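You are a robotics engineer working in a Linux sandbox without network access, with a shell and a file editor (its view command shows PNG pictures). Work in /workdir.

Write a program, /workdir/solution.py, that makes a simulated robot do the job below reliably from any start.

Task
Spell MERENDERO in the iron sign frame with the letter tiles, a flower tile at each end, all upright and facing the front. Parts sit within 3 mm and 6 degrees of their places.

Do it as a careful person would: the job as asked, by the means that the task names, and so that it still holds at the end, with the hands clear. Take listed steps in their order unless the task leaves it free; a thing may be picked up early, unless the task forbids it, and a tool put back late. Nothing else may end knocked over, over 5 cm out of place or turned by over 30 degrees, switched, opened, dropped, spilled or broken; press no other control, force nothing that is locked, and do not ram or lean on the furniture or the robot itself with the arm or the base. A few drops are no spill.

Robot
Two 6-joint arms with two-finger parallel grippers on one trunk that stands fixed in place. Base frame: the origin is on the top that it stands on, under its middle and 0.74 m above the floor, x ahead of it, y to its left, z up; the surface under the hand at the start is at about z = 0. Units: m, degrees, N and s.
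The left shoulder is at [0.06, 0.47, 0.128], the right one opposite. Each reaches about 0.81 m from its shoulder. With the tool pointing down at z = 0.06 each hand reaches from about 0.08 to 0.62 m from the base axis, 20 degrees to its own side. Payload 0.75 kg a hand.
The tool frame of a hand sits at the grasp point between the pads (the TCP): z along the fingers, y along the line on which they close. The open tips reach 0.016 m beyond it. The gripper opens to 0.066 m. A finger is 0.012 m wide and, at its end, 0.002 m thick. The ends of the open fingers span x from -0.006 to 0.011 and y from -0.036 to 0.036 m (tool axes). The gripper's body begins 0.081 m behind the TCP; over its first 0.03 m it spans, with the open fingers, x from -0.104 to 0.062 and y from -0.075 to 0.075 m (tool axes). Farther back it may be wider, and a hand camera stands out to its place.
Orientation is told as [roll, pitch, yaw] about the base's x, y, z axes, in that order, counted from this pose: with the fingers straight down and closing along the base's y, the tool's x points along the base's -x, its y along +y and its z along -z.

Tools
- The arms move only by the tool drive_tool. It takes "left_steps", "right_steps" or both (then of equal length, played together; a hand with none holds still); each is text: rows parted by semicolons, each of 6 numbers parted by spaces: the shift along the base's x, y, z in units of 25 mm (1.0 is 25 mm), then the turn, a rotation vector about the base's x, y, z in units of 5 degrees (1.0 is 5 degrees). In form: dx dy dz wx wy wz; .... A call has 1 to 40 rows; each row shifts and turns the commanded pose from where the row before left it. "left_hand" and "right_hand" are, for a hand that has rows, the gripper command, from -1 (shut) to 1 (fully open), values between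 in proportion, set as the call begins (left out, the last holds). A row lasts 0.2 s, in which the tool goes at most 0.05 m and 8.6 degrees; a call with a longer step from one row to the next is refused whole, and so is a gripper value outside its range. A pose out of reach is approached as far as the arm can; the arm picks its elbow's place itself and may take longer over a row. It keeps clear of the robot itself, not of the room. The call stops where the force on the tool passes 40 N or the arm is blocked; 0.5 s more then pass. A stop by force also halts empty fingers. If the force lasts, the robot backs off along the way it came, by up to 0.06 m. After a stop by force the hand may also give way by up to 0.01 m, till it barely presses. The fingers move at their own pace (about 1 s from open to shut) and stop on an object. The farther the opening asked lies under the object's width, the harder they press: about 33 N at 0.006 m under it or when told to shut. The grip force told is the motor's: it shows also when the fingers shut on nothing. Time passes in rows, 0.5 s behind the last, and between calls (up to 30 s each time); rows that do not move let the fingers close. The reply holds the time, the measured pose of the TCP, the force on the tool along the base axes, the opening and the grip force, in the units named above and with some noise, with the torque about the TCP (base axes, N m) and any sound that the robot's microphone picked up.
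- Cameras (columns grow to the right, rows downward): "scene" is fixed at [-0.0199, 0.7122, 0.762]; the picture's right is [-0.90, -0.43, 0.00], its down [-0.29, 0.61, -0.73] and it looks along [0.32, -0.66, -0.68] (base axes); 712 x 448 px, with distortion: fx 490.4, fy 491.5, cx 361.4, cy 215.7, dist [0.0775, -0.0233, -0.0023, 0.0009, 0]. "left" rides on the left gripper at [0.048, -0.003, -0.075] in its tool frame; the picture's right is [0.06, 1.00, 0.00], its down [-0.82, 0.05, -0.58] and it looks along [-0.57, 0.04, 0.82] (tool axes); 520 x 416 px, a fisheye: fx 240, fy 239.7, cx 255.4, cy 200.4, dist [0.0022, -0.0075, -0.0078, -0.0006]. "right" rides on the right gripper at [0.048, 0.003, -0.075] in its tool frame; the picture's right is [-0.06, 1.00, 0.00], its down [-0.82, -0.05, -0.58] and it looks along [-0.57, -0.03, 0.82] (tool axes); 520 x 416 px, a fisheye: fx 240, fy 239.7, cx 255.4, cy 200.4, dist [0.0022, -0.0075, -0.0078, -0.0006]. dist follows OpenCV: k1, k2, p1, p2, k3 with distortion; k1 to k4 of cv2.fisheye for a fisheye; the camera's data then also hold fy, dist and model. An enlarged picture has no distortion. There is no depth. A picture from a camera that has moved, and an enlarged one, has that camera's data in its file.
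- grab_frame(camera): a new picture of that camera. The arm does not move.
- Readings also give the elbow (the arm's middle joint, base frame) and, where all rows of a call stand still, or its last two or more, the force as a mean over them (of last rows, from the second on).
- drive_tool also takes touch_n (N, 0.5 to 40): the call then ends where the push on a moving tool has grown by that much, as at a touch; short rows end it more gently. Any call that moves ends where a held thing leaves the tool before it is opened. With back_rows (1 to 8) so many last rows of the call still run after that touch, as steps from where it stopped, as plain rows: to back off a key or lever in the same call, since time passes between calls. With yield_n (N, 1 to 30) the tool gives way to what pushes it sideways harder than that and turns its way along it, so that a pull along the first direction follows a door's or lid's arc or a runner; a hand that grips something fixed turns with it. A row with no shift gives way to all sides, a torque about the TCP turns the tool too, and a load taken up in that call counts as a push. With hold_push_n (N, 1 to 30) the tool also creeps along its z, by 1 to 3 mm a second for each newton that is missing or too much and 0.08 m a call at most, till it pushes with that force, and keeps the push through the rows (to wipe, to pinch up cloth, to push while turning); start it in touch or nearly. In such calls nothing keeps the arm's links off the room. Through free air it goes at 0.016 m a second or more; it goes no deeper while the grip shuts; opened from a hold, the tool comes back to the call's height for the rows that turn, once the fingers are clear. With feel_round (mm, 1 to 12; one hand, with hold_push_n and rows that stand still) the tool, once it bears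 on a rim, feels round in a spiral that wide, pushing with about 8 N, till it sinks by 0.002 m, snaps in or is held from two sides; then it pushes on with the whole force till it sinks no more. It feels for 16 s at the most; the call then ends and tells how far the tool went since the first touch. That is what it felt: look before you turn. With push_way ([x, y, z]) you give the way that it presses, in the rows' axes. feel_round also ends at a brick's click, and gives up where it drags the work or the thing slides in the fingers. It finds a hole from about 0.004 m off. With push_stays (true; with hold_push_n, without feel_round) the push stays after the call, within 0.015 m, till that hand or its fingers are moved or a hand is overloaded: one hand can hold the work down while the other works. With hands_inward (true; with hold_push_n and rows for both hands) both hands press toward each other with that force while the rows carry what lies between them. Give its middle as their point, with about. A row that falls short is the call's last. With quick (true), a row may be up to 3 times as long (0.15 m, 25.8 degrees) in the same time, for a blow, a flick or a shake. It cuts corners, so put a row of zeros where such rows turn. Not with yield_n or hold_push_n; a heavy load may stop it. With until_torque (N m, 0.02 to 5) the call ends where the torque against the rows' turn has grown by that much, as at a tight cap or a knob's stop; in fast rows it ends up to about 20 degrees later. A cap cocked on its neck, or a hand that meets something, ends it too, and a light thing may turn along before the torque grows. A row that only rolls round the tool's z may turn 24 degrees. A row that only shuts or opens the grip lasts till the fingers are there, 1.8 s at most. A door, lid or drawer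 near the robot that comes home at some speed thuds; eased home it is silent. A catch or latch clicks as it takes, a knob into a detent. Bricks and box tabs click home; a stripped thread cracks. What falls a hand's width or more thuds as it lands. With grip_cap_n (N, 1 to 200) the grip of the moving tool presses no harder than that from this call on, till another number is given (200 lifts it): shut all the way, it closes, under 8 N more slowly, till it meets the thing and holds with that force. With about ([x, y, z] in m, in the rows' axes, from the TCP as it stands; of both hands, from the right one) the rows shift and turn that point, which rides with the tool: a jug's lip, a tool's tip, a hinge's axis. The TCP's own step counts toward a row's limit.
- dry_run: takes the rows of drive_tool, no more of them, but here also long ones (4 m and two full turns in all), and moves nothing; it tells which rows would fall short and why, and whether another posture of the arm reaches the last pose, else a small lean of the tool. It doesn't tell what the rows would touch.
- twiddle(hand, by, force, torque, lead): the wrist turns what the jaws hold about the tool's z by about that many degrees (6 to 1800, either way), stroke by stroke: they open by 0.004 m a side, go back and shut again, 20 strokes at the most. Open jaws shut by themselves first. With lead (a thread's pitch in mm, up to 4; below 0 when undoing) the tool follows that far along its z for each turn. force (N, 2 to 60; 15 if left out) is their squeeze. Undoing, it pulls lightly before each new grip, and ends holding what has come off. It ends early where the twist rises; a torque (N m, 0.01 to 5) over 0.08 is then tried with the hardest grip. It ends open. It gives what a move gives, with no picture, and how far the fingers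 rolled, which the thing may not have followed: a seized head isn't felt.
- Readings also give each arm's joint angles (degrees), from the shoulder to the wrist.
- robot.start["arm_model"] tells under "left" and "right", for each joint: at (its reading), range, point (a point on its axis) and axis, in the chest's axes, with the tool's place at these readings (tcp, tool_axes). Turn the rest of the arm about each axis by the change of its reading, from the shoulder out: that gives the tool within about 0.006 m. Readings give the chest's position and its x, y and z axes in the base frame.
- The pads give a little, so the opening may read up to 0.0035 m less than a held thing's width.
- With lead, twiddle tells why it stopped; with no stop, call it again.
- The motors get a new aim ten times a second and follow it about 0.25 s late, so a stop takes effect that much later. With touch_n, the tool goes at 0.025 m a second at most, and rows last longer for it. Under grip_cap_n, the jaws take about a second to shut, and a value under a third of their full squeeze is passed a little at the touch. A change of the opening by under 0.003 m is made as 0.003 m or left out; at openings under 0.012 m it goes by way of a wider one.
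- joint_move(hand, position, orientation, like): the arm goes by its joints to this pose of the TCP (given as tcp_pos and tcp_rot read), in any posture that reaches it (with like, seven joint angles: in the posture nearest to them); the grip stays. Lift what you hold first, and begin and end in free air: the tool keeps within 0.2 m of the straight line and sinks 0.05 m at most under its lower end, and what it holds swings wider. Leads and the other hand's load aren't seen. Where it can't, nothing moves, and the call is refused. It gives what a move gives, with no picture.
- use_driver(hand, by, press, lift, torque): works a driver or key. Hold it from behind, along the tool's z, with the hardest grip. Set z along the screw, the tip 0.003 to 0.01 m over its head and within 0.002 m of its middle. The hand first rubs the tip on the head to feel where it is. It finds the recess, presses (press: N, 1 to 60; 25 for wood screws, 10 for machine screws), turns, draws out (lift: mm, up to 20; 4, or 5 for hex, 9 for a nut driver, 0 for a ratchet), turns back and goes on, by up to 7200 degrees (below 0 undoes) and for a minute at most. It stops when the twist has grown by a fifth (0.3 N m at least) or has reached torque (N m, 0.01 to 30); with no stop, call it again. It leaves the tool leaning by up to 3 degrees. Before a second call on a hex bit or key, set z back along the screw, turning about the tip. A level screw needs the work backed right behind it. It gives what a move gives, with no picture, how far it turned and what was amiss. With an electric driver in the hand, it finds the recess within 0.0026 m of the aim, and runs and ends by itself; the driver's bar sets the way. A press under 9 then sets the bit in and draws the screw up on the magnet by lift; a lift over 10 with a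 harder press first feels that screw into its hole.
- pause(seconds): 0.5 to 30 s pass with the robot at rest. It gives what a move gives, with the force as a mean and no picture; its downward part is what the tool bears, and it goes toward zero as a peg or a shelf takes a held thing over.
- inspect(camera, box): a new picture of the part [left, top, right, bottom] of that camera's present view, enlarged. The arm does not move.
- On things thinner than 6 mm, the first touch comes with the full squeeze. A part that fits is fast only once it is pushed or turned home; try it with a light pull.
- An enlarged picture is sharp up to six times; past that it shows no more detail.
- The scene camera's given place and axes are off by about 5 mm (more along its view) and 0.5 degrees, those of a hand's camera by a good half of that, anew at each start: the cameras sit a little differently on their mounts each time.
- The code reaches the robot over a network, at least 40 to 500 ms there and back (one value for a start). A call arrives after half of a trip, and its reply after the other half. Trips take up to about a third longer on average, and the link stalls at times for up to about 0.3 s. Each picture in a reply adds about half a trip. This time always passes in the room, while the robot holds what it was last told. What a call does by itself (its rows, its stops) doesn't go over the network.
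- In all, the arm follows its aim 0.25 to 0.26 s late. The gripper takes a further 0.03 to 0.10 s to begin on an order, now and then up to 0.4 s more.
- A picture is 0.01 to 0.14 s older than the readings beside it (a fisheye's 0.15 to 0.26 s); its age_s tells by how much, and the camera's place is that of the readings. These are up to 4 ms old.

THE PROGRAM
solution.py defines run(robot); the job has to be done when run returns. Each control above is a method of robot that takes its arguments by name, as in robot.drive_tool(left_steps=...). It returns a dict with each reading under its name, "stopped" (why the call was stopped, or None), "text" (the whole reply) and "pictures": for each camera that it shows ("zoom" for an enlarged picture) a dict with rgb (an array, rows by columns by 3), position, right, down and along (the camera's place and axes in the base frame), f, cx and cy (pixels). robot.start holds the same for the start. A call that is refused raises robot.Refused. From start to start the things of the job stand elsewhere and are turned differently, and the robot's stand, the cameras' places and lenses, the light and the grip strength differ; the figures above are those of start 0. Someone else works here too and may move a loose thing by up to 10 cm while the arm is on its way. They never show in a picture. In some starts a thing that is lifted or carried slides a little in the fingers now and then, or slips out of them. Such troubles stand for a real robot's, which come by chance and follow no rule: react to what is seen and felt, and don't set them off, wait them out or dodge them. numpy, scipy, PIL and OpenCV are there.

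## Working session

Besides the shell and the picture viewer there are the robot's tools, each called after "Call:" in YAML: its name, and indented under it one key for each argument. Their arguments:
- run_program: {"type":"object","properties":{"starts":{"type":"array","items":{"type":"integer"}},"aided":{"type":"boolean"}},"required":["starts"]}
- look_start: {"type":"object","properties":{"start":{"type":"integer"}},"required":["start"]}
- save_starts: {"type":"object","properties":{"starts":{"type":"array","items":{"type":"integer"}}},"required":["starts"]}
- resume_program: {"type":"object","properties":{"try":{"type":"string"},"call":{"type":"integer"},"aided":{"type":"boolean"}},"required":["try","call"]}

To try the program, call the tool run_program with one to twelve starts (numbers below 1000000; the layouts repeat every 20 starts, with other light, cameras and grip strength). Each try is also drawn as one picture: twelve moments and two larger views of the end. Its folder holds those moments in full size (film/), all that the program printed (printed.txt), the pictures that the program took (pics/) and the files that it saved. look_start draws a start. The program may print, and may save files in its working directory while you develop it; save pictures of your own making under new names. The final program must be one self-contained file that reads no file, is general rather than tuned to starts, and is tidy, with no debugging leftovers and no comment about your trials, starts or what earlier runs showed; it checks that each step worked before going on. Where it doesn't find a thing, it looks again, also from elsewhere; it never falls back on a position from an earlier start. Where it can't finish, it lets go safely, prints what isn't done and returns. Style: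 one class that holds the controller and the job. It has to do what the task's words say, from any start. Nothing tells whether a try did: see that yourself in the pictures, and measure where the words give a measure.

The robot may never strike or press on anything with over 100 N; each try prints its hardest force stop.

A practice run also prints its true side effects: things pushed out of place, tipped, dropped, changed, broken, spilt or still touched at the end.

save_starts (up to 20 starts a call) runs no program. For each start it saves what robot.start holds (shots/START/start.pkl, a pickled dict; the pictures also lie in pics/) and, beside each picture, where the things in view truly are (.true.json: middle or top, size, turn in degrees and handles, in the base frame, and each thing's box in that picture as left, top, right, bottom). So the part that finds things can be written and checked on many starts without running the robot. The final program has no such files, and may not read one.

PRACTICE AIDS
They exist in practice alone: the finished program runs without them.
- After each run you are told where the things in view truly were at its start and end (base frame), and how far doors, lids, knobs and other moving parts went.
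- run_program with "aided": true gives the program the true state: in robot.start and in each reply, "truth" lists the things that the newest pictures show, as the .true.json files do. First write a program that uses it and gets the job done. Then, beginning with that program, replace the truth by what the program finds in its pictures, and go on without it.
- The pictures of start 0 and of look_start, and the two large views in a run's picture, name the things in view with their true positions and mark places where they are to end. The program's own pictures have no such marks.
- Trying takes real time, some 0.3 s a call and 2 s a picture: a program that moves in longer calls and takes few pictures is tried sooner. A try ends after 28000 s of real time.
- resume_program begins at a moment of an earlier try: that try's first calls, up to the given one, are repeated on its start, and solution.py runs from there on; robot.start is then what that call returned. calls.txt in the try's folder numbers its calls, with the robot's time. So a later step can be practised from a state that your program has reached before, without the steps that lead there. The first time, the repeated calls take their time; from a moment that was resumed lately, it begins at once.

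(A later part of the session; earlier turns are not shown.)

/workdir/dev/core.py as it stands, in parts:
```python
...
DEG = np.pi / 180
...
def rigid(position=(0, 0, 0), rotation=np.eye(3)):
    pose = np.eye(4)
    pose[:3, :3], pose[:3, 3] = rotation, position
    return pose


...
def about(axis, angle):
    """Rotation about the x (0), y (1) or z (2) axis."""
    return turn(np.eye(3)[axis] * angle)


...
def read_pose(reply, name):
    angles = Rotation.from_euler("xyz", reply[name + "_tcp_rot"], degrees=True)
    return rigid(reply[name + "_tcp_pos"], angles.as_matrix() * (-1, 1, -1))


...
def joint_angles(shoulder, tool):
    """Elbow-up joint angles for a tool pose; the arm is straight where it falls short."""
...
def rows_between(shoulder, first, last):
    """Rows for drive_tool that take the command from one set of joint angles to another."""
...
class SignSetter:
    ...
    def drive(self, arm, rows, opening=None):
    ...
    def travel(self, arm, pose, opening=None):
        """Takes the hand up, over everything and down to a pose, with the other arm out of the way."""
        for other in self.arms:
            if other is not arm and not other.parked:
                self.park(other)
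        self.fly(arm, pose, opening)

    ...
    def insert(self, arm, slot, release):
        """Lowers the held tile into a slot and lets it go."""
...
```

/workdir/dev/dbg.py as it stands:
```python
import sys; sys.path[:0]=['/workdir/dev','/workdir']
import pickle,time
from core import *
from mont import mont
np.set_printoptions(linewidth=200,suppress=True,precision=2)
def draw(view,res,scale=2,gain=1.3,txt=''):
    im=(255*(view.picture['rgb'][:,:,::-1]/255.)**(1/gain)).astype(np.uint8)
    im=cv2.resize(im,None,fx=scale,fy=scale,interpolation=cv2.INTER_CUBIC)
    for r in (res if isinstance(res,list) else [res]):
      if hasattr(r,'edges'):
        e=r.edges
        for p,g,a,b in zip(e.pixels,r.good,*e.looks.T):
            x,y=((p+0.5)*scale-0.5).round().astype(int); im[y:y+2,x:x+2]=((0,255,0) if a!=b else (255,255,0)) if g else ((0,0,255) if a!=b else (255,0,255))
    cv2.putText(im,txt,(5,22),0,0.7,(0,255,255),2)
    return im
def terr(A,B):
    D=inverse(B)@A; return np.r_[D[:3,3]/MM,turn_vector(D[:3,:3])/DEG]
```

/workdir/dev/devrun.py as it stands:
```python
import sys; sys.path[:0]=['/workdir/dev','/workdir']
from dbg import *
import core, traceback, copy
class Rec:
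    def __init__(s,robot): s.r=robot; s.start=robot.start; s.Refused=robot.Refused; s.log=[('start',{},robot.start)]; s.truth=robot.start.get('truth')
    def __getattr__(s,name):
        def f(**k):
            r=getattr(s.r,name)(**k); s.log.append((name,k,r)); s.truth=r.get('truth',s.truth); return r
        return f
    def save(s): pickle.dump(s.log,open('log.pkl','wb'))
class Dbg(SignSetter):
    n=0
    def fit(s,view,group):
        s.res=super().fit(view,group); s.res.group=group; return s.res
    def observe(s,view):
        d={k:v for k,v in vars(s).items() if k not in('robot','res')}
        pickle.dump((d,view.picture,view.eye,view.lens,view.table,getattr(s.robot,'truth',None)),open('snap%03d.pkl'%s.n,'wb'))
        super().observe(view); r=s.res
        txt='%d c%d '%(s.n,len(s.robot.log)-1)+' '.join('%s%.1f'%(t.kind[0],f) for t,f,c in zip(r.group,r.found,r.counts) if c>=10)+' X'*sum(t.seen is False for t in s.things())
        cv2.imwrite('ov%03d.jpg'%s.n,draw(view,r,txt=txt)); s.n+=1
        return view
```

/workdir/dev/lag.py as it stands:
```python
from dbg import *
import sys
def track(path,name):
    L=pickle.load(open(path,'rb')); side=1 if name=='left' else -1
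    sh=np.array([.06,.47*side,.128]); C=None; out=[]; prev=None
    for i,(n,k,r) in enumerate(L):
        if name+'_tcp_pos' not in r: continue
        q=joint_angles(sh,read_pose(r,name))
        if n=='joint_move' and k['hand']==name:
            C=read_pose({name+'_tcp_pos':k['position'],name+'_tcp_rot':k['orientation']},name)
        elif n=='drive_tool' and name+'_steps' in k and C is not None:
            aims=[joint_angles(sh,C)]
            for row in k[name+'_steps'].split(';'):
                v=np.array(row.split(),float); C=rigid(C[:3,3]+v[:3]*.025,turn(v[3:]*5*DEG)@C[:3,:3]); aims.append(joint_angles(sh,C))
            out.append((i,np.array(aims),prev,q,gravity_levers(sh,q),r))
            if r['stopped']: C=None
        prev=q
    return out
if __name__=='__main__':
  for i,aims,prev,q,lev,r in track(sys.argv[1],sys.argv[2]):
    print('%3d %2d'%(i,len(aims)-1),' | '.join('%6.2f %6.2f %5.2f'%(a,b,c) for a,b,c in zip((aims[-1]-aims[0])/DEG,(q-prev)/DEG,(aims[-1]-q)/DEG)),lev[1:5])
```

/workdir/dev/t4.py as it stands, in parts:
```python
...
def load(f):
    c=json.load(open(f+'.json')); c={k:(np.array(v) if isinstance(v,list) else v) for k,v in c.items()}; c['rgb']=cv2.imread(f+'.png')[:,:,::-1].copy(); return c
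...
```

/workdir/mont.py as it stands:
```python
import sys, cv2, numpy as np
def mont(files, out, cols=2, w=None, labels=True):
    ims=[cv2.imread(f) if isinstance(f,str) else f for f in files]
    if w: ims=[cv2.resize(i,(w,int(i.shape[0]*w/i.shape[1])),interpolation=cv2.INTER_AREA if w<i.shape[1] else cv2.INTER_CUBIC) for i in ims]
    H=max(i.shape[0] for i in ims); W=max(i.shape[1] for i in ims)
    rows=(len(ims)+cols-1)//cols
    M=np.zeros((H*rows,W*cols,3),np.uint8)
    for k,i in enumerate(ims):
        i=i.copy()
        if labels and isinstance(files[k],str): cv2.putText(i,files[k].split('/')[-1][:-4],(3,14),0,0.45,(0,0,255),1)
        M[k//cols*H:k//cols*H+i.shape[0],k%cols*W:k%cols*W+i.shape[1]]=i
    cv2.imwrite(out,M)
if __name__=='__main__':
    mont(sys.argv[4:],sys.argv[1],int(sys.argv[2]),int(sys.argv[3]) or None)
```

```bash
cd /workdir/dev; cat > t13.py <<'E'
from dbg import *
L=pickle.load(open('../runs/008_start7/log.pkl','rb'))
sh=np.array([.06,-.47,.128])
for i in range(20,50):
    n,k,r=L[i]
    if 'right_tcp_pos' in r:
        print(i,n,np.array(r['right_tcp_pos'])*1000,r['right_tcp_rot'],r['right_joint angles'],joint_angles(sh,read_pose(r,'right'))/DEG)
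sh=np.array([.06,.47,.128])
for i in range(60,85):
    n,k,r=L[i]
    if 'left_tcp_pos' in r:
        print(i,n,r['left_joint angles'],joint_angles(sh,read_pose(r,'left'))/DEG)
    else:
        p=list(r['pictures'].values())[0]; print({k:v for k,v in p.items() if k in('position','right','along','age_s')})
E
python3 t13.py
```

```text
20 drive_tool [ 297.1 -527.7  256.6] [1.3, 0.0, -1.6] [-14.7, -21.4, 0.0, 106.2, 1.3, 95.5, -13.0] [-14.71 -21.34 106.16   1.27  95.48 -13.  ]
21 drive_tool [ 297.6 -527.7  257.5] [1.3, -0.1, -1.6] [-14.7, -21.3, 0.0, 105.9, 1.3, 95.6, -13.0] [-14.7  -21.3  105.95   1.29  95.55 -12.98]
23 drive_tool [ 297.7 -527.8  257.7] [1.3, -0.1, -1.6] [-14.7, -21.3, 0.0, 105.9, 1.3, 95.6, -13.0] [-14.72 -21.27 105.89   1.29  95.58 -13.  ]
25 drive_tool [ 297.8 -527.8  257.9] [1.3, -0.1, -1.6] [-14.7, -21.3, 0.0, 105.8, 1.3, 95.7, -13.0] [-14.71 -21.25 105.83   1.29  95.61 -12.99]
26 drive_tool [ 297.8 -527.8  258. ] [1.3, -0.1, -1.6] [-14.7, -21.3, 0.0, 105.8, 1.3, 95.7, -13.0] [-14.71 -21.25 105.81   1.3   95.63 -12.99]
27 drive_tool [ 297.7 -527.7  258.3] [1.3, -0.1, -1.6] [-14.7, -21.3, 0.0, 105.8, 1.3, 95.7, -13.0] [-14.7  -21.27 105.77   1.3   95.69 -12.97]
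28 drive_tool [ 297.8 -527.7  258.4] [1.3, -0.1, -1.6] [-14.7, -21.3, 0.0, 105.8, 1.3, 95.7, -13.0] [-14.69 -21.25 105.74   1.3   95.71 -12.97]
29 drive_tool [ 297.8 -527.7  258.5] [1.3, -0.1, -1.6] [-14.7, -21.2, 0.0, 105.7, 1.3, 95.7, -13.0] [-14.69 -21.25 105.71   1.3   95.73 -12.96]
31 drive_tool [ 297.9 -527.7  258.6] [1.3, -0.2, -1.6] [-14.7, -21.2, 0.0, 105.7, 1.3, 95.7, -13.0] [-14.7  -21.29 105.73   1.32  95.66 -12.98]
33 drive_tool [ 297.9 -527.7  258.7] [1.4, -0.1, -1.6] [-14.7, -21.2, 0.0, 105.7, 1.3, 95.7, -13.0] [-14.76 -21.21 105.65   1.39  95.78 -13.03]
34 drive_tool [ 298.  -527.7  258.7] [1.4, -0.1, -1.6] [-14.7, -21.2, 0.0, 105.7, 1.4, 95.7, -13.0] [-14.76 -21.19 105.63   1.39  95.78 -13.02]
35 drive_tool [ 298.  -527.7  258.7] [1.4, -0.1, -1.6] [-14.7, -21.2, 0.0, 105.7, 1.4, 95.7, -13.0] [-14.76 -21.19 105.63   1.39  95.78 -13.02]
36 drive_tool [ 298.  -527.7  258.7] [1.4, -0.1, -1.6] [-14.7, -21.2, 0.0, 105.7, 1.4, 95.8, -13.0] [-14.76 -21.19 105.63   1.39  95.78 -13.02]
38 drive_tool [ 298.  -527.7  258.7] [1.4, -0.1, -1.6] [-14.7, -21.2, 0.0, 105.6, 1.4, 95.8, -13.0] [-14.76 -21.19 105.63   1.39  95.78 -13.02]
40 drive_tool [ 298.1 -527.7  258.8] [1.4, -0.1, -1.6] [-14.7, -21.2, 0.0, 105.6, 1.4, 95.8, -13.0] [-14.75 -21.17 105.6    1.39  95.79 -13.02]
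42 drive_tool [ 298.1 -527.7  258.8] [1.4, -0.1, -1.6] [-14.7, -21.2, 0.0, 105.6, 1.4, 95.8, -13.0] [-14.75 -21.17 105.6    1.39  95.79 -13.02]
43 drive_tool [ 298.1 -527.7  258.8] [1.4, -0.1, -1.6] [-14.7, -21.2, 0.0, 105.6, 1.4, 95.8, -13.0] [-14.75 -21.17 105.6    1.39  95.79 -13.02]
44 drive_tool [ 298.1 -527.7  258.8] [1.4, -0.1, -1.6] [-14.7, -21.2, 0.0, 105.6, 1.4, 95.8, -13.0] [-14.75 -21.17 105.6    1.39  95.79 -13.02]
45 drive_tool [ 298.1 -527.8  258.7] [1.4, -0.1, -1.6] [-14.7, -21.2, 0.0, 105.6, 1.4, 95.8, -13.0] [-14.77 -21.17 105.61   1.39  95.78 -13.04]
47 drive_tool [ 298.1 -527.7  258.7] [1.4, -0.1, -1.6] [-14.7, -21.2, 0.0, 105.6, 1.4, 95.8, -13.0] [-14.75 -21.17 105.62   1.39  95.78 -13.02]
49 drive_tool [ 298.1 -527.7  258.7] [1.4, -0.1, -1.6] [-14.8, -21.1, 0.0, 105.6, 1.4, 95.8, -13.0] [-14.75 -21.17 105.62   1.39  95.78 -13.02]
{'position': array([0.25, 0.05, 0.21]), 'right': array([0.97, 0.25, 0.01]), 'along': array([ 0.19, -0.7 , -0.69]), 'age_s': 0.178}
61 drive_tool [20.7, -14.3, 0.0, 146.4, 71.7, 49.8, -118.3] [-20.72 -14.35 146.43 -71.77  49.8  118.41]
{'position': array([0.25, 0.33, 0.12]), 'right': array([ 1.  ,  0.08, -0.03]), 'along': array([ 0.08, -1.  , -0.04]), 'age_s': 0.166}
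63 drive_tool [21.3, -5.2, 0.0, 149.6, 81.2, 47.7, -133.4] [-21.22  -5.21 149.6  -81.28  47.8  133.48]
{'position': array([0.25, 0.33, 0.07]), 'right': array([ 1.  ,  0.05, -0.04]), 'along': array([ 0.05, -1.  , -0.05]), 'age_s': 0.185}
65 drive_tool [21.3, -5.0, 0.0, 149.6, 81.6, 47.8, -134.0] [-21.3   -4.96 149.65 -81.74  47.76 134.02]
66 drive_tool [21.6, -11.1, 0.0, 148.4, 75.7, 48.4, -124.7] [-21.66 -11.08 148.45 -75.87  48.32 124.73]
67 drive_tool [67.6, 40.5, 0.0, 54.2, 18.7, 32.0, -22.9] [-67.62  40.5   54.21 -18.86  31.99  22.94]
{'position': array([ 0.28, -0.1 ,  0.18]), 'right': array([ 0.98,  0.22, -0.05]), 'along': array([ 0.22, -0.98,  0.01]), 'age_s': 0.168}
69 drive_tool [67.5, 41.7, 0.0, 58.4, 21.4, 26.8, -26.1] [-67.5   41.71  58.35 -21.42  26.8   26.08]
{'position': array([ 0.28, -0.1 ,  0.15]), 'right': array([ 0.97,  0.22, -0.05]), 'along': array([ 0.22, -0.97,  0.01]), 'age_s': 0.187}
71 drive_tool [67.3, 41.7, 0.0, 58.4, 21.0, 26.8, -25.6] [-67.28  41.66  58.46 -21.11  26.78  25.65]
72 drive_tool [67.3, 41.5, 0.0, 58.6, 21.0, 26.3, -25.5] [-67.29  41.5   58.75 -21.2   26.22  25.69]
73 drive_tool [67.3, 41.7, 0.0, 58.7, 21.1, 26.1, -25.6] [-67.32  41.69  58.76 -21.29  26.03  25.78]
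74 drive_tool [67.4, 41.5, 0.0, 58.6, 21.2, 26.7, -25.8] [-67.34  41.44  58.7  -21.34  26.59  25.94]
{'position': array([ 0.28, -0.1 ,  0.15]), 'right': array([ 0.97,  0.23, -0.05]), 'along': array([ 0.23, -0.97,  0.01]), 'age_s': 0.176}
76 drive_tool [67.4, 41.8, 0.0, 58.6, 21.1, 26.9, -25.6] [-67.37  41.77  58.6  -21.06  26.83  25.59]
77 drive_tool [67.4, 41.9, 0.0, 58.3, 20.0, 26.9, -24.6] [-67.31  41.88  58.24 -20.21  26.92  24.77]
78 drive_tool [67.4, 41.7, 0.0, 58.4, 19.9, 26.4, -24.5] [-67.4   41.69  58.42 -19.88  26.31  24.48]
79 drive_tool [67.4, 41.8, 0.0, 58.4, 21.2, 26.7, -26.0] [-67.4   41.77  58.42 -21.31  26.64  25.99]
{'position': array([ 0.28, -0.1 ,  0.15]), 'right': array([ 0.97,  0.22, -0.04]), 'along': array([ 0.22, -0.97,  0.  ]), 'age_s': 0.171}
81 drive_tool [67.4, 41.8, 0.0, 58.3, 21.5, 26.8, -26.0] [-67.43  41.8   58.4  -21.42  26.65  25.86]
82 drive_tool [67.4, 42.2, 0.0, 57.6, 20.7, 27.4, -25.0] [-67.39  42.19  57.67 -20.76  27.33  25.06]
83 drive_tool [67.3, 42.0, 0.0, 58.0, 21.3, 26.8, -25.9] [-67.32  42.07  57.96 -21.24  26.8   25.78]
84 drive_tool [67.3, 42.3, 0.0, 59.5, 23.6, 23.6, -28.1] [-67.34  42.36  59.48 -23.56  23.63  27.94]
```

```bash
cd /workdir; cat > solution.py <<'E'
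import sys; sys.path.insert(0,'/workdir/dev')
from devrun import *
def run(robot):
    R=Rec(robot); S=Dbg(R); rng=np.random.default_rng(1)
    try:
        arm=S.arms[0]
        for pose in (rigid((.3,-.1,.25),about(2,-70*DEG)@about(1,150*DEG)),):
            S.travel(arm,pose)
            def step(d,n=2):
                rows=[]
                for k in range(n):
                    a=arm.aim+np.array(d)*DEG/n; rows+=rows_between(arm.shoulder,arm.aim,a); arm.aim=a
                S.drive(arm,rows)
            for _ in range(4): step(np.zeros(6),1)
            for s in (1,-1,1):
                for _ in range(8): step(np.ones(6)*.3*s)
                for _ in range(3): step(np.zeros(6),1)
            for j in range(6):
                for s in (1,1,-1,-1): step(np.eye(6)[j]*s*1.0)
            for _ in range(30): step(rng.normal(size=6)*.7)
    except Exception: traceback.print_exc(file=sys.stdout)
    finally: R.save()
E
```

```text
(no output)
```

Call:
run_program:
  starts: [7]
  aided: true

```text
start 7: the program ran to its end; ended at 110 s after 95 calls; force stops 0; side effects: none; picture: runs/009_start7/film.png
truly, at the start (base frame, m): iron sign frame middle [0.285, -0.077, 0.036], turned -80.0 degrees; flower tile middle [0.36, 0.275, 0.042], turned -90.0 degrees; letter tile middle [0.26, -0.363, 0.042], turned -90.0 degrees; letter tile middle [0.26, 0.223, 0.042], turned -90.0 degrees; letter tile middle [0.36, 0.327, 0.042], turned -90.0 degrees; letter tile middle [0.36, -0.415, 0.042], turned -90.0 degrees; letter tile middle [0.26, 0.327, 0.042], turned -90.0 degrees; letter tile middle [0.26, -0.467, 0.042], turned -90.0 degrees; letter tile middle [0.26, -0.415, 0.042], turned -90.0 degrees; letter tile middle [0.36, -0.363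, 0.042], turned -90.0 degrees; letter tile middle [0.26, 0.275, 0.042], turned -90.0 degrees; flower tile middle [0.36, 0.223, 0.042], turned -90.0 degrees
truly, at the end (base frame, m): iron sign frame middle [0.285, -0.077, 0.036], turned -80.0 degrees; flower tile middle [0.36, 0.275, 0.042], turned -90.0 degrees; letter tile middle [0.26, -0.363, 0.042], turned -90.0 degrees; letter tile middle [0.26, 0.223, 0.042], turned -90.0 degrees; letter tile middle [0.36, 0.327, 0.042], turned -90.0 degrees; letter tile middle [0.36, -0.415, 0.042], turned -90.0 degrees; letter tile middle [0.26, 0.327, 0.042], turned -90.0 degrees; letter tile middle [0.26, -0.467, 0.042], turned -90.0 degrees; letter tile middle [0.26, -0.415, 0.042], turned -90.0 degrees; letter tile middle [0.36, -0.363, 0.042], turned -90.0 degrees; letter tile middle [0.26, 0.275, 0.042], turned -90.0 degrees; flower tile middle [0.36, 0.223, 0.042], turned -90.0 degrees
```

```bash
cd /workdir/dev; ls ../runs | tail -1; python3 lag.py ../runs/009_start7/log.pkl left | cut -c1-142
```

```text
009_start7
  4 11 -15.76 -15.73 -0.09 |  27.36  28.32 -1.17 | -43.93 -44.62  0.60 |  -1.96  -1.76 -0.18 | -14.29 -13.31 -0.96 |  54.37  54.00  0.31 [1.07
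  5  1   0.00  -0.04 -0.05 |   0.00   0.00 -1.17 |   0.00   0.04  0.56 |   0.00  -0.09 -0.09 |   0.00  -0.24 -0.72 |   0.00   0.16  0.15 [1.07
  6  1   0.00  -0.00 -0.04 |   0.00   0.03 -1.20 |   0.00  -0.04  0.60 |   0.00   0.00 -0.09 |   0.00   0.01 -0.73 |   0.00  -0.00  0.16 [1.07
  7  1   0.00   0.00 -0.04 |   0.00   0.00 -1.20 |   0.00   0.00  0.60 |   0.00   0.00 -0.09 |   0.00   0.00 -0.73 |   0.00   0.00  0.16 [1.07
  8  1   0.00   0.00 -0.04 |   0.00   0.00 -1.20 |   0.00   0.00  0.60 |   0.00   0.00 -0.09 |   0.00   0.00 -0.73 |   0.00   0.00  0.16 [1.07
  9  2   0.30   0.12  0.14 |   0.30   0.06 -0.96 |   0.30   1.40 -0.50 |   0.30   0.08  0.13 |   0.30  -0.66  0.23 |   0.30   0.13  0.32 [1.08
 10  2   0.30   0.27  0.17 |   0.30  -0.07 -0.60 |   0.30   0.73 -0.93 |   0.30   0.37  0.06 |   0.30   0.42  0.12 |   0.30   0.54  0.08 [1.08
 11  2   0.30   0.18  0.28 |   0.30   0.39 -0.68 |   0.30  -0.25 -0.38 |   0.30   0.45 -0.08 |   0.30   0.73 -0.31 |   0.30   0.18  0.20 [1.08
 12  2   0.30   0.52  0.07 |   0.30   0.24 -0.62 |   0.30   0.48 -0.56 |   0.30  -0.02  0.24 |   0.30  -0.12  0.11 |   0.30   0.59 -0.09 [1.08
 13  2   0.30   0.17  0.19 |   0.30   0.74 -1.06 |   0.30  -0.74  0.48 |   0.30   0.33  0.21 |   0.30   1.17 -0.75 |   0.30   0.13  0.08 [1.09
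 14  2   0.30   0.35  0.15 |   0.30  -0.09 -0.67 |   0.30   1.02 -0.25 |   0.30   0.33  0.18 |   0.30  -0.17 -0.29 |   0.30   0.30  0.09 [1.09
 15  2   0.30   0.20  0.25 |   0.30   0.20 -0.57 |   0.30   0.55 -0.49 |   0.30   0.38  0.10 |   0.30   0.21 -0.20 |   0.30   0.25  0.13 [1.09
 16  2   0.30   0.41  0.13 |   0.30   0.33 -0.60 |   0.30   0.31 -0.50 |   0.30   0.12  0.27 |   0.30   0.13 -0.03 |   0.30   0.40  0.04 [1.09
 17  1   0.00   0.01  0.12 |   0.00  -0.00 -0.60 |   0.00   0.04 -0.54 |   0.00  -0.00  0.28 |   0.00  -0.04  0.01 |   0.00   0.01  0.03 [1.09
 18  1   0.00  -0.00  0.13 |   0.00   0.15 -0.75 |   0.00  -0.28 -0.27 |   0.00   0.01  0.26 |   0.00   0.23 -0.22 |   0.00  -0.00  0.03 [1.09
 19  1   0.00   0.01  0.12 |   0.00  -0.00 -0.75 |   0.00   0.04 -0.31 |   0.00  -0.00  0.27 |   0.00  -0.04 -0.18 |   0.00   0.01  0.02 [1.09
 20  2  -0.30  -0.03 -0.16 |  -0.30   0.05 -1.09 |  -0.30  -0.34 -0.27 |  -0.30   0.04 -0.07 |  -0.30  -0.01 -0.47 |  -0.30   0.05 -0.33 [1.09
 21  2  -0.30  -0.31 -0.15 |  -0.30  -0.12 -1.28 |  -0.30   0.43 -1.00 |  -0.30  -0.19 -0.19 |  -0.30  -1.08  0.31 |  -0.30  -0.47 -0.16 [1.09
 22  2  -0.30  -0.38 -0.07 |  -0.30   0.05 -1.63 |  -0.30  -1.07 -0.23 |  -0.30  -0.11 -0.38 |  -0.30   0.65 -0.64 |  -0.30  -0.53  0.07 [1.09
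 23  2  -0.30  -0.04 -0.33 |  -0.30   0.15 -2.08 |  -0.30  -0.59  0.06 |  -0.30  -0.84  0.16 |  -0.30  -0.49 -0.45 |  -0.30  -0.02 -0.21 [1.09
 24  2  -0.30  -0.57 -0.06 |  -0.30  -0.17 -2.20 |  -0.30  -0.14 -0.10 |  -0.30   0.15 -0.29 |  -0.30  -0.29 -0.46 |  -0.30  -0.48 -0.03 [1.09
 25  2  -0.30  -0.28 -0.08 |  -0.30  -0.40 -2.11 |  -0.30   0.02 -0.42 |  -0.30  -0.37 -0.22 |  -0.30  -0.49 -0.26 |  -0.30  -0.39  0.05 [1.09
 26  2  -0.30  -0.23 -0.15 |  -0.30  -0.55 -1.85 |  -0.30   0.22 -0.93 |  -0.30  -0.28 -0.23 |  -0.30  -0.84  0.28 |  -0.30  -0.17 -0.07 [1.09
 27  2  -0.30  -0.28 -0.17 |  -0.30  -0.15 -2.00 |  -0.30  -1.28  0.04 |  -0.30  -0.34 -0.20 |  -0.30   0.55 -0.57 |  -0.30  -0.40  0.03 [1.08
 28  1   0.00   0.00 -0.17 |   0.00  -0.11 -1.89 |   0.00   0.18 -0.14 |   0.00  -0.06 -0.13 |   0.00  -0.27 -0.30 |   0.00   0.11 -0.08 [1.08
 29  1   0.00   0.01 -0.18 |   0.00   0.05 -1.94 |   0.00  -0.13 -0.01 |   0.00  -0.00 -0.13 |   0.00   0.08 -0.38 |   0.00   0.01 -0.09 [1.08
 30  1   0.00  -0.01 -0.17 |   0.00  -0.00 -1.94 |   0.00  -0.01  0.00 |   0.00   0.00 -0.14 |   0.00   0.02 -0.40 |   0.00  -0.01 -0.08 [1.08
 31  2   0.30  -0.00  0.13 |   0.30  -0.02 -1.62 |   0.30   0.87 -0.57 |   0.30   0.11  0.05 |   0.30   0.14 -0.24 |   0.30   0.09  0.13 [1.08
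 32  2   0.30   0.30  0.13 |   0.30  -0.07 -1.25 |   0.30   0.02 -0.28 |   0.30  -0.00  0.35 |   0.30   0.35 -0.30 |   0.30   0.45 -0.02 [1.08
 33  2   0.30   0.26  0.16 |   0.30  -0.07 -0.88 |   0.30   0.23 -0.21 |   0.30   0.46  0.19 |   0.30   0.21 -0.21 |   0.30   0.07  0.22 [1.08
 34  2   0.30   0.45  0.02 |   0.30   0.26 -0.83 |   0.30   0.93 -0.84 |   0.30   0.31  0.19 |   0.30  -0.11  0.21 |   0.30   0.57 -0.05 [1.08
 35  2   0.30   0.20  0.11 |   0.30   0.10 -0.63 |   0.30  -0.10 -0.44 |   0.30   0.34  0.15 |   0.30   0.67 -0.16 |   0.30   0.23  0.02 [1.08
 36  2   0.30   0.30  0.11 |   0.30   0.33 -0.66 |   0.30   0.09 -0.23 |   0.30   0.35  0.10 |   0.30   0.35 -0.20 |   0.30   0.24  0.07 [1.09
 37  2   0.30   0.23  0.18 |   0.30   0.07 -0.43 |   0.30   0.77 -0.70 |   0.30   0.14  0.25 |   0.30  -0.06  0.15 |   0.30   0.32  0.06 [1.09
 38  2   0.30   0.40  0.08 |   0.30   0.21 -0.33 |   0.30   0.65 -1.05 |   0.30   0.49  0.06 |   0.30   0.09  0.36 |   0.30   0.24  0.12 [1.09
 39  1   0.00  -0.00  0.08 |   0.00   0.01 -0.34 |   0.00  -0.02 -1.03 |   0.00   0.11 -0.05 |   0.00   0.10  0.26 |   0.00  -0.02  0.14 [1.09
 40  1   0.00   0.00  0.08 |   0.00  -0.01 -0.33 |   0.00   0.04 -1.07 |   0.00   0.00 -0.05 |   0.00  -0.03  0.29 |   0.00  -0.00  0.14 [1.09
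 41  1   0.00  -0.00  0.09 |   0.00   0.04 -0.37 |   0.00  -0.07 -0.99 |   0.00   0.00 -0.05 |   0.00   0.03  0.26 |   0.00  -0.00  0.14 [1.09
 42  2   1.00   1.08  0.00 |  -0.00   0.09 -0.46 |   0.00  -0.15 -0.85 |   0.00  -0.20  0.15 |  -0.00   0.17  0.09 |  -0.00   0.30 -0.16 [1.09
 43  2   1.00   1.00  0.01 |  -0.00   0.04 -0.50 |   0.00  -0.29 -0.56 |   0.00   0.01  0.13 |  -0.00   0.35 -0.26 |  -0.00   0.00 -0.16 [1.09
 44  2  -1.00  -1.00  0.01 |   0.00   0.12 -0.62 |  -0.00  -0.19 -0.37 |  -0.00   0.17 -0.04 |   0.00   0.05 -0.31 |   0.00  -0.21  0.05 [1.09
 45  2  -1.00  -0.93 -0.06 |   0.00  -0.02 -0.60 |  -0.00   0.09 -0.46 |  -0.00   0.01 -0.05 |   0.00  -0.07 -0.24 |   0.00  -0.03  0.09 [1.09
 46  2  -0.00  -0.02 -0.04 |   1.00   1.25 -0.85 |   0.00  -0.51  0.04 |   0.00   0.02 -0.07 |  -0.00   0.36 -0.60 |  -0.00   0.03  0.06 [1.1 
 47  2  -0.00   0.01 -0.05 |   1.00   0.51 -0.36 |  -0.00   0.25 -0.21 |   0.00   0.01 -0.08 |   0.00  -0.67  0.07 |  -0.00   0.01  0.05 [1.11
 48  2   0.00   0.01 -0.06 |  -1.00  -0.05 -1.31 |   0.00   0.29 -0.50 |  -0.00   0.02 -0.10 |  -0.00  -0.04  0.10 |   0.00   0.01  0.04 [1.11
 49  2   0.00  -0.02 -0.04 |  -1.00  -0.05 -2.26 |  -0.00  -0.01 -0.49 |  -0.00  -0.00 -0.10 |   0.00  -0.03  0.14 |   0.00  -0.03  0.07 [1.11
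 50  2  -0.00  -0.03 -0.01 |   0.00  -0.22 -2.04 |   1.00   0.79 -0.28 |   0.00  -0.04 -0.06 |   0.00  -0.07  0.20 |  -0.00  -0.01  0.07 [1.1 
 51  2  -0.00   0.02 -0.02 |  -0.00   0.01 -2.04 |   1.00   0.51  0.21 |   0.00  -0.02 -0.04 |  -0.00  -0.01  0.21 |  -0.00  -0.06  0.13 [1.1 
 52  2   0.00   0.02 -0.04 |   0.00  -0.09 -1.95 |  -1.00  -1.01  0.21 |  -0.00  -0.06  0.02 |   0.00   0.90 -0.69 |   0.00   0.12  0.01 [1.1 
 53  2   0.00  -0.02 -0.03 |  -0.00   0.03 -1.98 |  -1.00  -0.66 -0.12 |  -0.00   0.05 -0.03 |  -0.00   0.12 -0.81 |   0.00  -0.04  0.05 [1.1 
 54  2   0.00   0.00 -0.03 |  -0.00  -0.06 -1.93 |  -0.00   0.61 -0.73 |   1.00   0.63  0.34 |   0.00  -1.02  0.21 |  -0.00  -0.03  0.08 [1.1 
 55  2  -0.00  -0.02 -0.01 |   0.00   0.01 -1.94 |  -0.00  -0.57 -0.16 |   1.00   1.22  0.12 |   0.00   0.52 -0.30 |  -0.00   0.09 -0.01 [ 1.1
 56  2   0.00   0.03 -0.03 |  -0.00  -0.12 -1.81 |   0.00  -0.27  0.10 |  -1.00  -0.81 -0.07 |  -0.00   0.18 -0.48 |   0.00   0.05 -0.06 [ 1.1
 57  2  -0.00  -0.02 -0.02 |   0.00  -0.00 -1.81 |   0.00   0.58 -0.48 |  -1.00  -0.85 -0.22 |  -0.00  -0.68  0.20 |   0.00  -0.09  0.03 [1.1 
 58  2   0.00  -0.01 -0.01 |   0.00   0.10 -1.91 |  -0.00  -0.40 -0.08 |  -0.00  -0.05 -0.17 |   1.00   1.42 -0.22 |   0.00  -0.04  0.07 [1.1 
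 59  2   0.00  -0.01 -0.00 |   0.00  -0.21 -1.69 |  -0.00   0.85 -0.92 |  -0.00   0.04 -0.21 |   1.00   0.67  0.11 |   0.00   0.04  0.03 [1.1 
 60  2  -0.00  -0.00  0.00 |  -0.00   0.06 -1.76 |   0.00  -0.20 -0.72 |   0.00  -0.28  0.08 |  -1.00  -0.64 -0.25 |  -0.00  -0.00  0.03 [1.1 
 61  2  -0.00   0.00 -0.00 |  -0.00   0.10 -1.86 |   0.00  -0.17 -0.55 |   0.00   0.14 -0.06 |  -1.00  -1.15 -0.10 |  -0.00   0.02  0.00 [1.1 
 62  2  -0.00   0.01 -0.01 |  -0.00  -0.13 -1.73 |   0.00   0.21 -0.76 |   0.00  -0.09  0.03 |  -0.00  -0.21  0.11 |   1.00   0.76  0.24 [1.1 
 63  2  -0.00   0.02 -0.02 |  -0.00  -0.02 -1.70 |   0.00  -0.64 -0.12 |   0.00  -0.07  0.10 |  -0.00   0.61 -0.50 |   1.00   1.25 -0.01 [1.1 
 64  2   0.00  -0.03  0.00 |   0.00  -0.02 -1.68 |  -0.00  -0.10 -0.02 |  -0.00   0.04  0.06 |   0.00  -0.33 -0.17 |  -1.00  -1.09  0.08 [1.1 
 65  2   0.00   0.02 -0.01 |   0.00  -0.09 -1.58 |  -0.00  -0.00 -0.02 |  -0.00   0.07 -0.01 |   0.00   0.32 -0.49 |  -1.00  -0.64 -0.28 [1.1 
 66  2   0.24   0.00  0.22 |   0.58   0.07 -1.08 |   0.23   0.38 -0.17 |  -0.91  -0.66 -0.26 |   0.63   0.33 -0.19 |   0.31  -0.06  0.09 [1.1 
 67  2  -0.38  -0.05 -0.10 |   0.41   0.14 -0.81 |   0.26   0.13 -0.04 |   0.21  -0.09  0.03 |   0.02   0.34 -0.51 |   0.38   0.18  0.29 [1.1 
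 68  2  -0.52  -0.41 -0.21 |  -0.11   0.16 -1.09 |  -0.34  -0.17 -0.21 |   0.42   0.27  0.18 |   0.03  -0.63  0.15 |  -0.20   0.12 -0.03 [1.1 
 69  2  -0.55  -0.66 -0.09 |  -0.18   0.03 -1.30 |   0.01   0.54 -0.74 |  -0.19   0.02 -0.03 |   0.91   0.82  0.24 |   0.70   0.46  0.21 [1.1 
 70  2  -1.90  -1.93 -0.06 |  -1.32  -0.12 -2.50 |  -0.12  -0.38 -0.49 |  -0.30  -0.27 -0.06 |   0.15   0.43 -0.04 |   0.15   0.19  0.17 [1.1 
 71  2   1.48   1.31  0.11 |  -0.78  -1.19 -2.09 |  -0.26   0.05 -0.80 |   1.43   1.40 -0.03 |   0.45   0.43 -0.02 |   0.46   0.48  0.15 [1.09
 72  2  -0.36  -0.07 -0.18 |  -1.15  -1.37 -1.87 |   0.12   0.06 -0.74 |   0.08  -0.03  0.07 |  -0.86  -0.81 -0.07 |  -0.48   0.00 -0.33 [1.08
 73  2  -0.05  -0.07 -0.16 |  -0.66  -0.24 -2.29 |  -0.07  -0.52 -0.29 |   0.07   0.12  0.02 |   0.03   0.30 -0.34 |  -0.35  -0.75  0.07 [1.08
 74  2   0.42  -0.01  0.27 |   0.62  -0.13 -1.54 |   0.22   0.08 -0.14 |  -0.57  -0.17 -0.38 |   0.51   0.40 -0.23 |  -0.35  -0.43  0.15 [1.07
 75  2   0.62   0.74  0.14 |  -0.75  -0.08 -2.21 |   0.64   0.49  0.01 |  -0.01  -0.39 -0.01 |  -0.88  -0.76 -0.34 |  -0.22  -0.13  0.05 [1.07
 76  2   0.04   0.01  0.17 |   0.19   0.08 -2.09 |  -0.69  -0.21 -0.47 |  -0.78  -0.72 -0.06 |   0.14  -0.29  0.09 |  -0.33  -0.01 -0.27 [1.08
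 77  2   0.16   0.25  0.08 |   0.53  -0.18 -1.38 |  -1.16  -1.20 -0.43 |   0.18   0.02  0.09 |   0.86   1.08 -0.13 |  -0.21  -0.15 -0.32 [1.07
 78  2  -0.57  -0.28 -0.21 |   0.53   0.11 -0.97 |   0.18  -0.68  0.43 |   0.63   0.51  0.21 |  -0.24   0.25 -0.63 |  -1.04  -0.88 -0.48 [1.07
 79  2  -0.08  -0.17 -0.12 |  -0.31   0.04 -1.32 |   0.54   0.62  0.35 |   0.14   0.36 -0.02 |  -1.14  -1.24 -0.53 |  -0.84  -1.25 -0.07 [ 1.0
 80  2   0.62   0.44  0.06 |   0.47   0.07 -0.92 |  -0.45   0.86 -0.96 |  -0.00  -0.02  0.00 |   0.31  -0.75  0.53 |   0.33   0.31 -0.06 [1.08
 81  2   0.61   0.47  0.20 |   0.18  -0.13 -0.62 |  -0.07  -0.56 -0.47 |  -0.18   0.02 -0.20 |   0.74   1.55 -0.28 |  -1.58  -1.55 -0.08 [ 1.0
 82  2  -0.10   0.03  0.07 |   0.02   0.22 -0.81 |  -1.00  -0.30 -1.17 |   0.23   0.03  0.00 |  -0.46  -1.13  0.40 |   0.60   0.44  0.08 [ 1.0
 83  2  -0.09  -0.02  0.00 |   0.47   0.17 -0.51 |   0.85   0.01 -0.33 |   0.27   0.31 -0.04 |  -0.61  -0.26  0.05 |  -1.06  -0.99  0.01 [ 1.0
 84  2   1.23   1.13  0.10 |  -0.08  -0.09 -0.50 |  -0.48  -0.15 -0.66 |   0.10  -0.03  0.08 |  -0.13   0.02 -0.11 |   0.60   0.49  0.12 [ 1.0
 85  2   0.02  -0.02  0.14 |   0.01   0.30 -0.78 |  -0.50  -0.91 -0.24 |   0.33   0.25  0.16 |  -0.72  -0.62 -0.21 |   0.47   0.54  0.05 [ 1.0
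 86  2   1.07   1.09  0.12 |  -1.07  -0.27 -1.58 |  -1.73  -1.41 -0.56 |   0.43   0.36  0.23 |   1.78   1.79 -0.21 |  -0.70  -0.55 -0.10 [ 1.0
 87  2  -0.88  -0.76 -0.00 |   0.41   0.15 -1.33 |  -0.59  -1.85  0.70 |  -0.35   0.06 -0.18 |  -0.24   0.30 -0.75 |   0.37  -0.09  0.36 [ 1.0
 88  2  -0.28  -0.26 -0.03 |   0.20   0.34 -1.47 |  -0.12   1.17 -0.59 |  -0.59  -0.33 -0.44 |  -0.22  -1.07  0.09 |  -0.66  -0.48  0.17 [ 1.0
 89  2   0.00   0.00 -0.02 |  -0.79  -0.04 -2.22 |  -0.76  -0.52 -0.84 |   1.02   0.34  0.24 |  -0.04   0.14 -0.08 |  -0.04   0.04  0.09 [ 1.0
 90  2   0.36   0.15  0.18 |  -0.29  -0.48 -2.03 |  -0.16   0.37 -1.37 |   0.30   0.41  0.13 |   0.20  -0.19  0.31 |  -0.81  -0.29 -0.42 [ 1.0
 91  2   0.58   0.56  0.21 |  -0.41  -0.32 -2.12 |  -0.74  -1.70 -0.42 |  -0.63  -0.29 -0.21 |  -0.27   0.30 -0.26 |   1.14   0.42  0.29 [ 1.0
 92  2  -0.82  -0.56 -0.06 |   0.11  -0.11 -1.91 |  -1.50  -1.20 -0.71 |  -0.00  -0.07 -0.14 |   0.63   0.21  0.16 |  -0.17   0.03  0.10 [ 1.0
 93  2  -0.44  -0.29 -0.22 |   0.16  -0.05 -1.69 |   0.49   1.07 -1.29 |   0.46  -0.02  0.35 |   1.38   0.89  0.65 |   0.15   0.09  0.15 [ 1.0
 94  2  -0.41  -0.60 -0.03 |  -0.09   0.03 -1.81 |  -0.05  -0.14 -1.20 |   0.08   0.40  0.02 |  -0.02   0.19  0.44 |   0.12  -0.03  0.31 [ 1.0
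 95  2  -1.17  -1.28  0.07 |   0.58   0.01 -1.24 |  -0.41  -1.26 -0.35 |  -0.82  -0.51 -0.28 |   0.45   0.71  0.18 |   0.92   0.97  0.26 [ 1.0
```

View /workdir/start0/pics/000_scene.png

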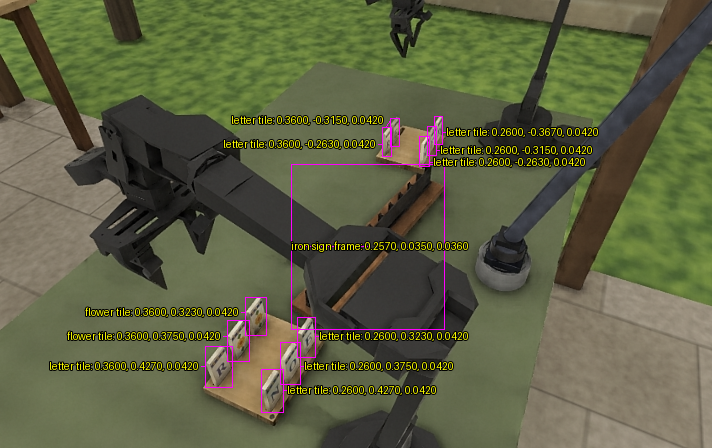

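```bash
cd /workdir; ls start0/pics shots/0 shots/0/pics; cat shots/0/pics/*scene*.true.json | head -c 1500; echo; cat start0/pics/000_scene.json
```

```text
shots/0:
pics
start.pkl

shots/0/pics:
000_left.json
000_left.png
000_left.true.json
000_right.json
000_right.png
000_right.true.json
000_scene.json
000_scene.png
000_scene.true.json

start0/pics:
000_left.json
000_left.png
000_right.json
000_right.png
000_scene.json
000_scene.png
{"time_s": 0.0, "things": [{"name": "iron sign frame", "centre": [0.257, 0.035, 0.036], "size": [0.468, 0.08, 0.072], "yaw": 81.0, "tilt": 0, "foot_top_z": [0.0, 0.072], "box": [291, 164, 444, 329]}, {"name": "flower tile", "centre": [0.36, 0.375, 0.042], "size": [0.035, 0.008, 0.075], "yaw": -90.0, "tilt": 0, "foot_top_z": [0.004, 0.079], "box": [227, 320, 249, 361]}, {"name": "letter tile", "centre": [0.26, -0.263, 0.042], "size": [0.035, 0.008, 0.075], "yaw": -90.0, "tilt": 0, "foot_top_z": [0.004, 0.079], "box": [419, 136, 429, 166]}, {"name": "letter tile", "centre": [0.26, 0.323, 0.042], "size": [0.035, 0.008, 0.075], "yaw": -90.0, "tilt": 0, "foot_top_z": [0.004, 0.079], "box": [297, 317, 315, 357]}, {"name": "letter tile", "centre": [0.36, 0.427, 0.042], "size": [0.035, 0.008, 0.075], "yaw": -90.0, "tilt": 0, "foot_top_z": [0.004, 0.079], "box": [205, 346, 232, 387]}, {"name": "letter tile", "centre": [0.36, -0.315, 0.042], "size": [0.035, 0.008, 0.075], "yaw": -90.0, "tilt": 0, "foot_top_z": [0.004, 0.079], "box": [390, 118, 399, 146]}, {"name": "letter tile", "centre": [0.26, 0.427, 0.042], "size": [0.035, 0.008, 0.075], "yaw": -90.0, "tilt": 0, "foot_top_z": [0.004, 0.079], "box": [261, 369, 283, 412]}, {"name": "letter tile", "centre": [0.26, -0.367, 0.042], "size": [0.035, 0.008, 0.075], "yaw": -90.0, "tilt": 0, "foot_top_z":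 [0.004, 0.079], "box": [434, 116, 442, 144]}, {"name": "letter tile", "centre": [0.26, -0.315, 0.042], "size": [0.035, 0.008, 0.075], "yaw"
{"position": [-0.0199, 0.7122, 0.762], "right": [-0.9028, -0.4301, 0.0], "down": [-0.2918, 0.6125, -0.7346], "along": [0.316, -0.6632, -0.6785], "f": 490.4, "cx": 361.4, "cy": 215.7, "fy": 491.5, "dist": [0.0775, -0.0233, -0.0023, 0.0009, 0], "model": "radial", "age_s": 0.098}
```

```bash
cd /workdir/dev; cat > t14.py <<'E'
from dbg import *
L=pickle.load(open('../runs/008_start7/log.pkl','rb'))
print([t for t in L[80][2]['truth'] if t['centre'][2]>.05])
P=pickle.load(open('../runs/008_start7/faces.pkl','rb'))
ims=[]
for p,c,s in P:
    print(round(s,2),c.mean().round(2))
    im=(p*np.where(c,1,.6)[...,None]).astype(np.uint8)[:,:,::-1]
    ims.append(cv2.copyMakeBorder(cv2.resize(im,None,fx=4,fy=4,interpolation=cv2.INTER_NEAREST),2,2,2,2,0))
cv2.imwrite('../pics/a.png',np.hstack(ims))
E
python3 t14.py
```

```text
[{'name': 'letter tile', 'centre': [0.304, -0.197, 0.113], 'size': [0.035, 0.008, 0.075], 'yaw': -80.0, 'tilt': 0, 'foot_top_z': [0.076, 0.151]}, {'name': 'letter tile', 'centre': [0.264, 0.042, 0.066], 'size': [0.035, 0.008, 0.075], 'yaw': -80.0, 'tilt': 0, 'foot_top_z': [0.028, 0.103]}, {'name': 'letter tile', 'centre': [0.271, 0.002, 0.066], 'size': [0.035, 0.008, 0.075], 'yaw': -80.0, 'tilt': 0, 'foot_top_z': [0.028, 0.103]}]
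1.4 0.85
1.47 0.85
1.39 0.81
1.52 0.85
1.56 0.85
1.52 0.85
1.43 0.83
1.49 0.85
1.43 0.85
1.51 0.85
1.55 0.85
1.53 0.85
```

View /workdir/pics/a.png

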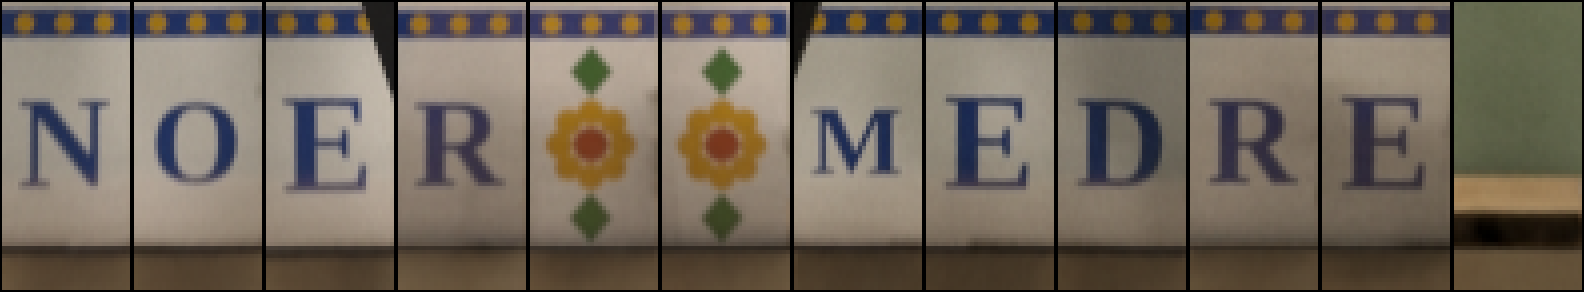

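```bash
cd /workdir/dev; cat > t15.py <<'E'
from dbg import *
P=pickle.load(open('../runs/008_start7/faces.pkl','rb'))
out=[]
for ch,i in zip("MERNDO*",(6,2,3,0,8,1,4)):
    p=P[i][0][22:50,4:28]
    g=p.mean(2) if ch!='*' else p.mean(2)
    w=np.percentile(g,85); d=np.percentile(g,3)
    ink=((w-g)/(w-d)).clip(0,1).reshape(14,2,12,2).mean((1,3))
    out.append([''.join('#' if v>.62 else '+' if v>.3 else '.' for v in r) for r in ink])
for r in zip(*out): print(' '.join(r))
E
python3 t15.py
```

```text
............ ............ ............ ............ ............ ............ .....+......
............ +#####++#+.. ............ ++++....+++. .+#####+.... ............ .....+......
.++.....+++. .+##+....#.. .+##++##+... .+##+....#.. ..##+++##+.. ..+#+.+##... ....+#+.....
.###...+##+. .+##.....+.. .+##...##+.. .+###+...#.. ..##...+##+. .+##....##.. .+#######+..
.++#...###.. .+##........ .+##...##+.. .+++##...#.. ..##....###. .##.....##+. .+##+++###..
.+.#+..+##.. .+##+..+.... .+##...##+.. .++.###..#.. ..##....###. .##.....+##. .+#+###+##+.
.+.##.#.+#.. .+###++#.... .+##++###... .++..##+.#.. ..##....###. .##.....+##. +##########+
.+..##+.+#.. .+##+..#.... .+##+###.... .++..+##+#.. ..##....###. .##.....+##. +##+#######+
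.+..##..+#.. .+##+....... .+##.+##+... .++...+###.. ..##....###. .##.....##+. .+########++
.#..+#..##+. .+##+....... .+##..+##+.. .++....###.. ..##....##+. .+#+....##.. .+##+#+###++
.+......+++. .+##+....++. .+##...###.. .++.....##.. ..##...+##+. ..+#...+#+.. .+#######+++
............ .+##+++++++. +###+..+##++ ++++.....#.. .+##+++#+... ....++++.... ....+##+++.+
............ ++++++++++.. ......+++++. ............ ............ ............ .....++..+++
............ ............ ......+++... ............ ............ ............ ....+#+..+++
```

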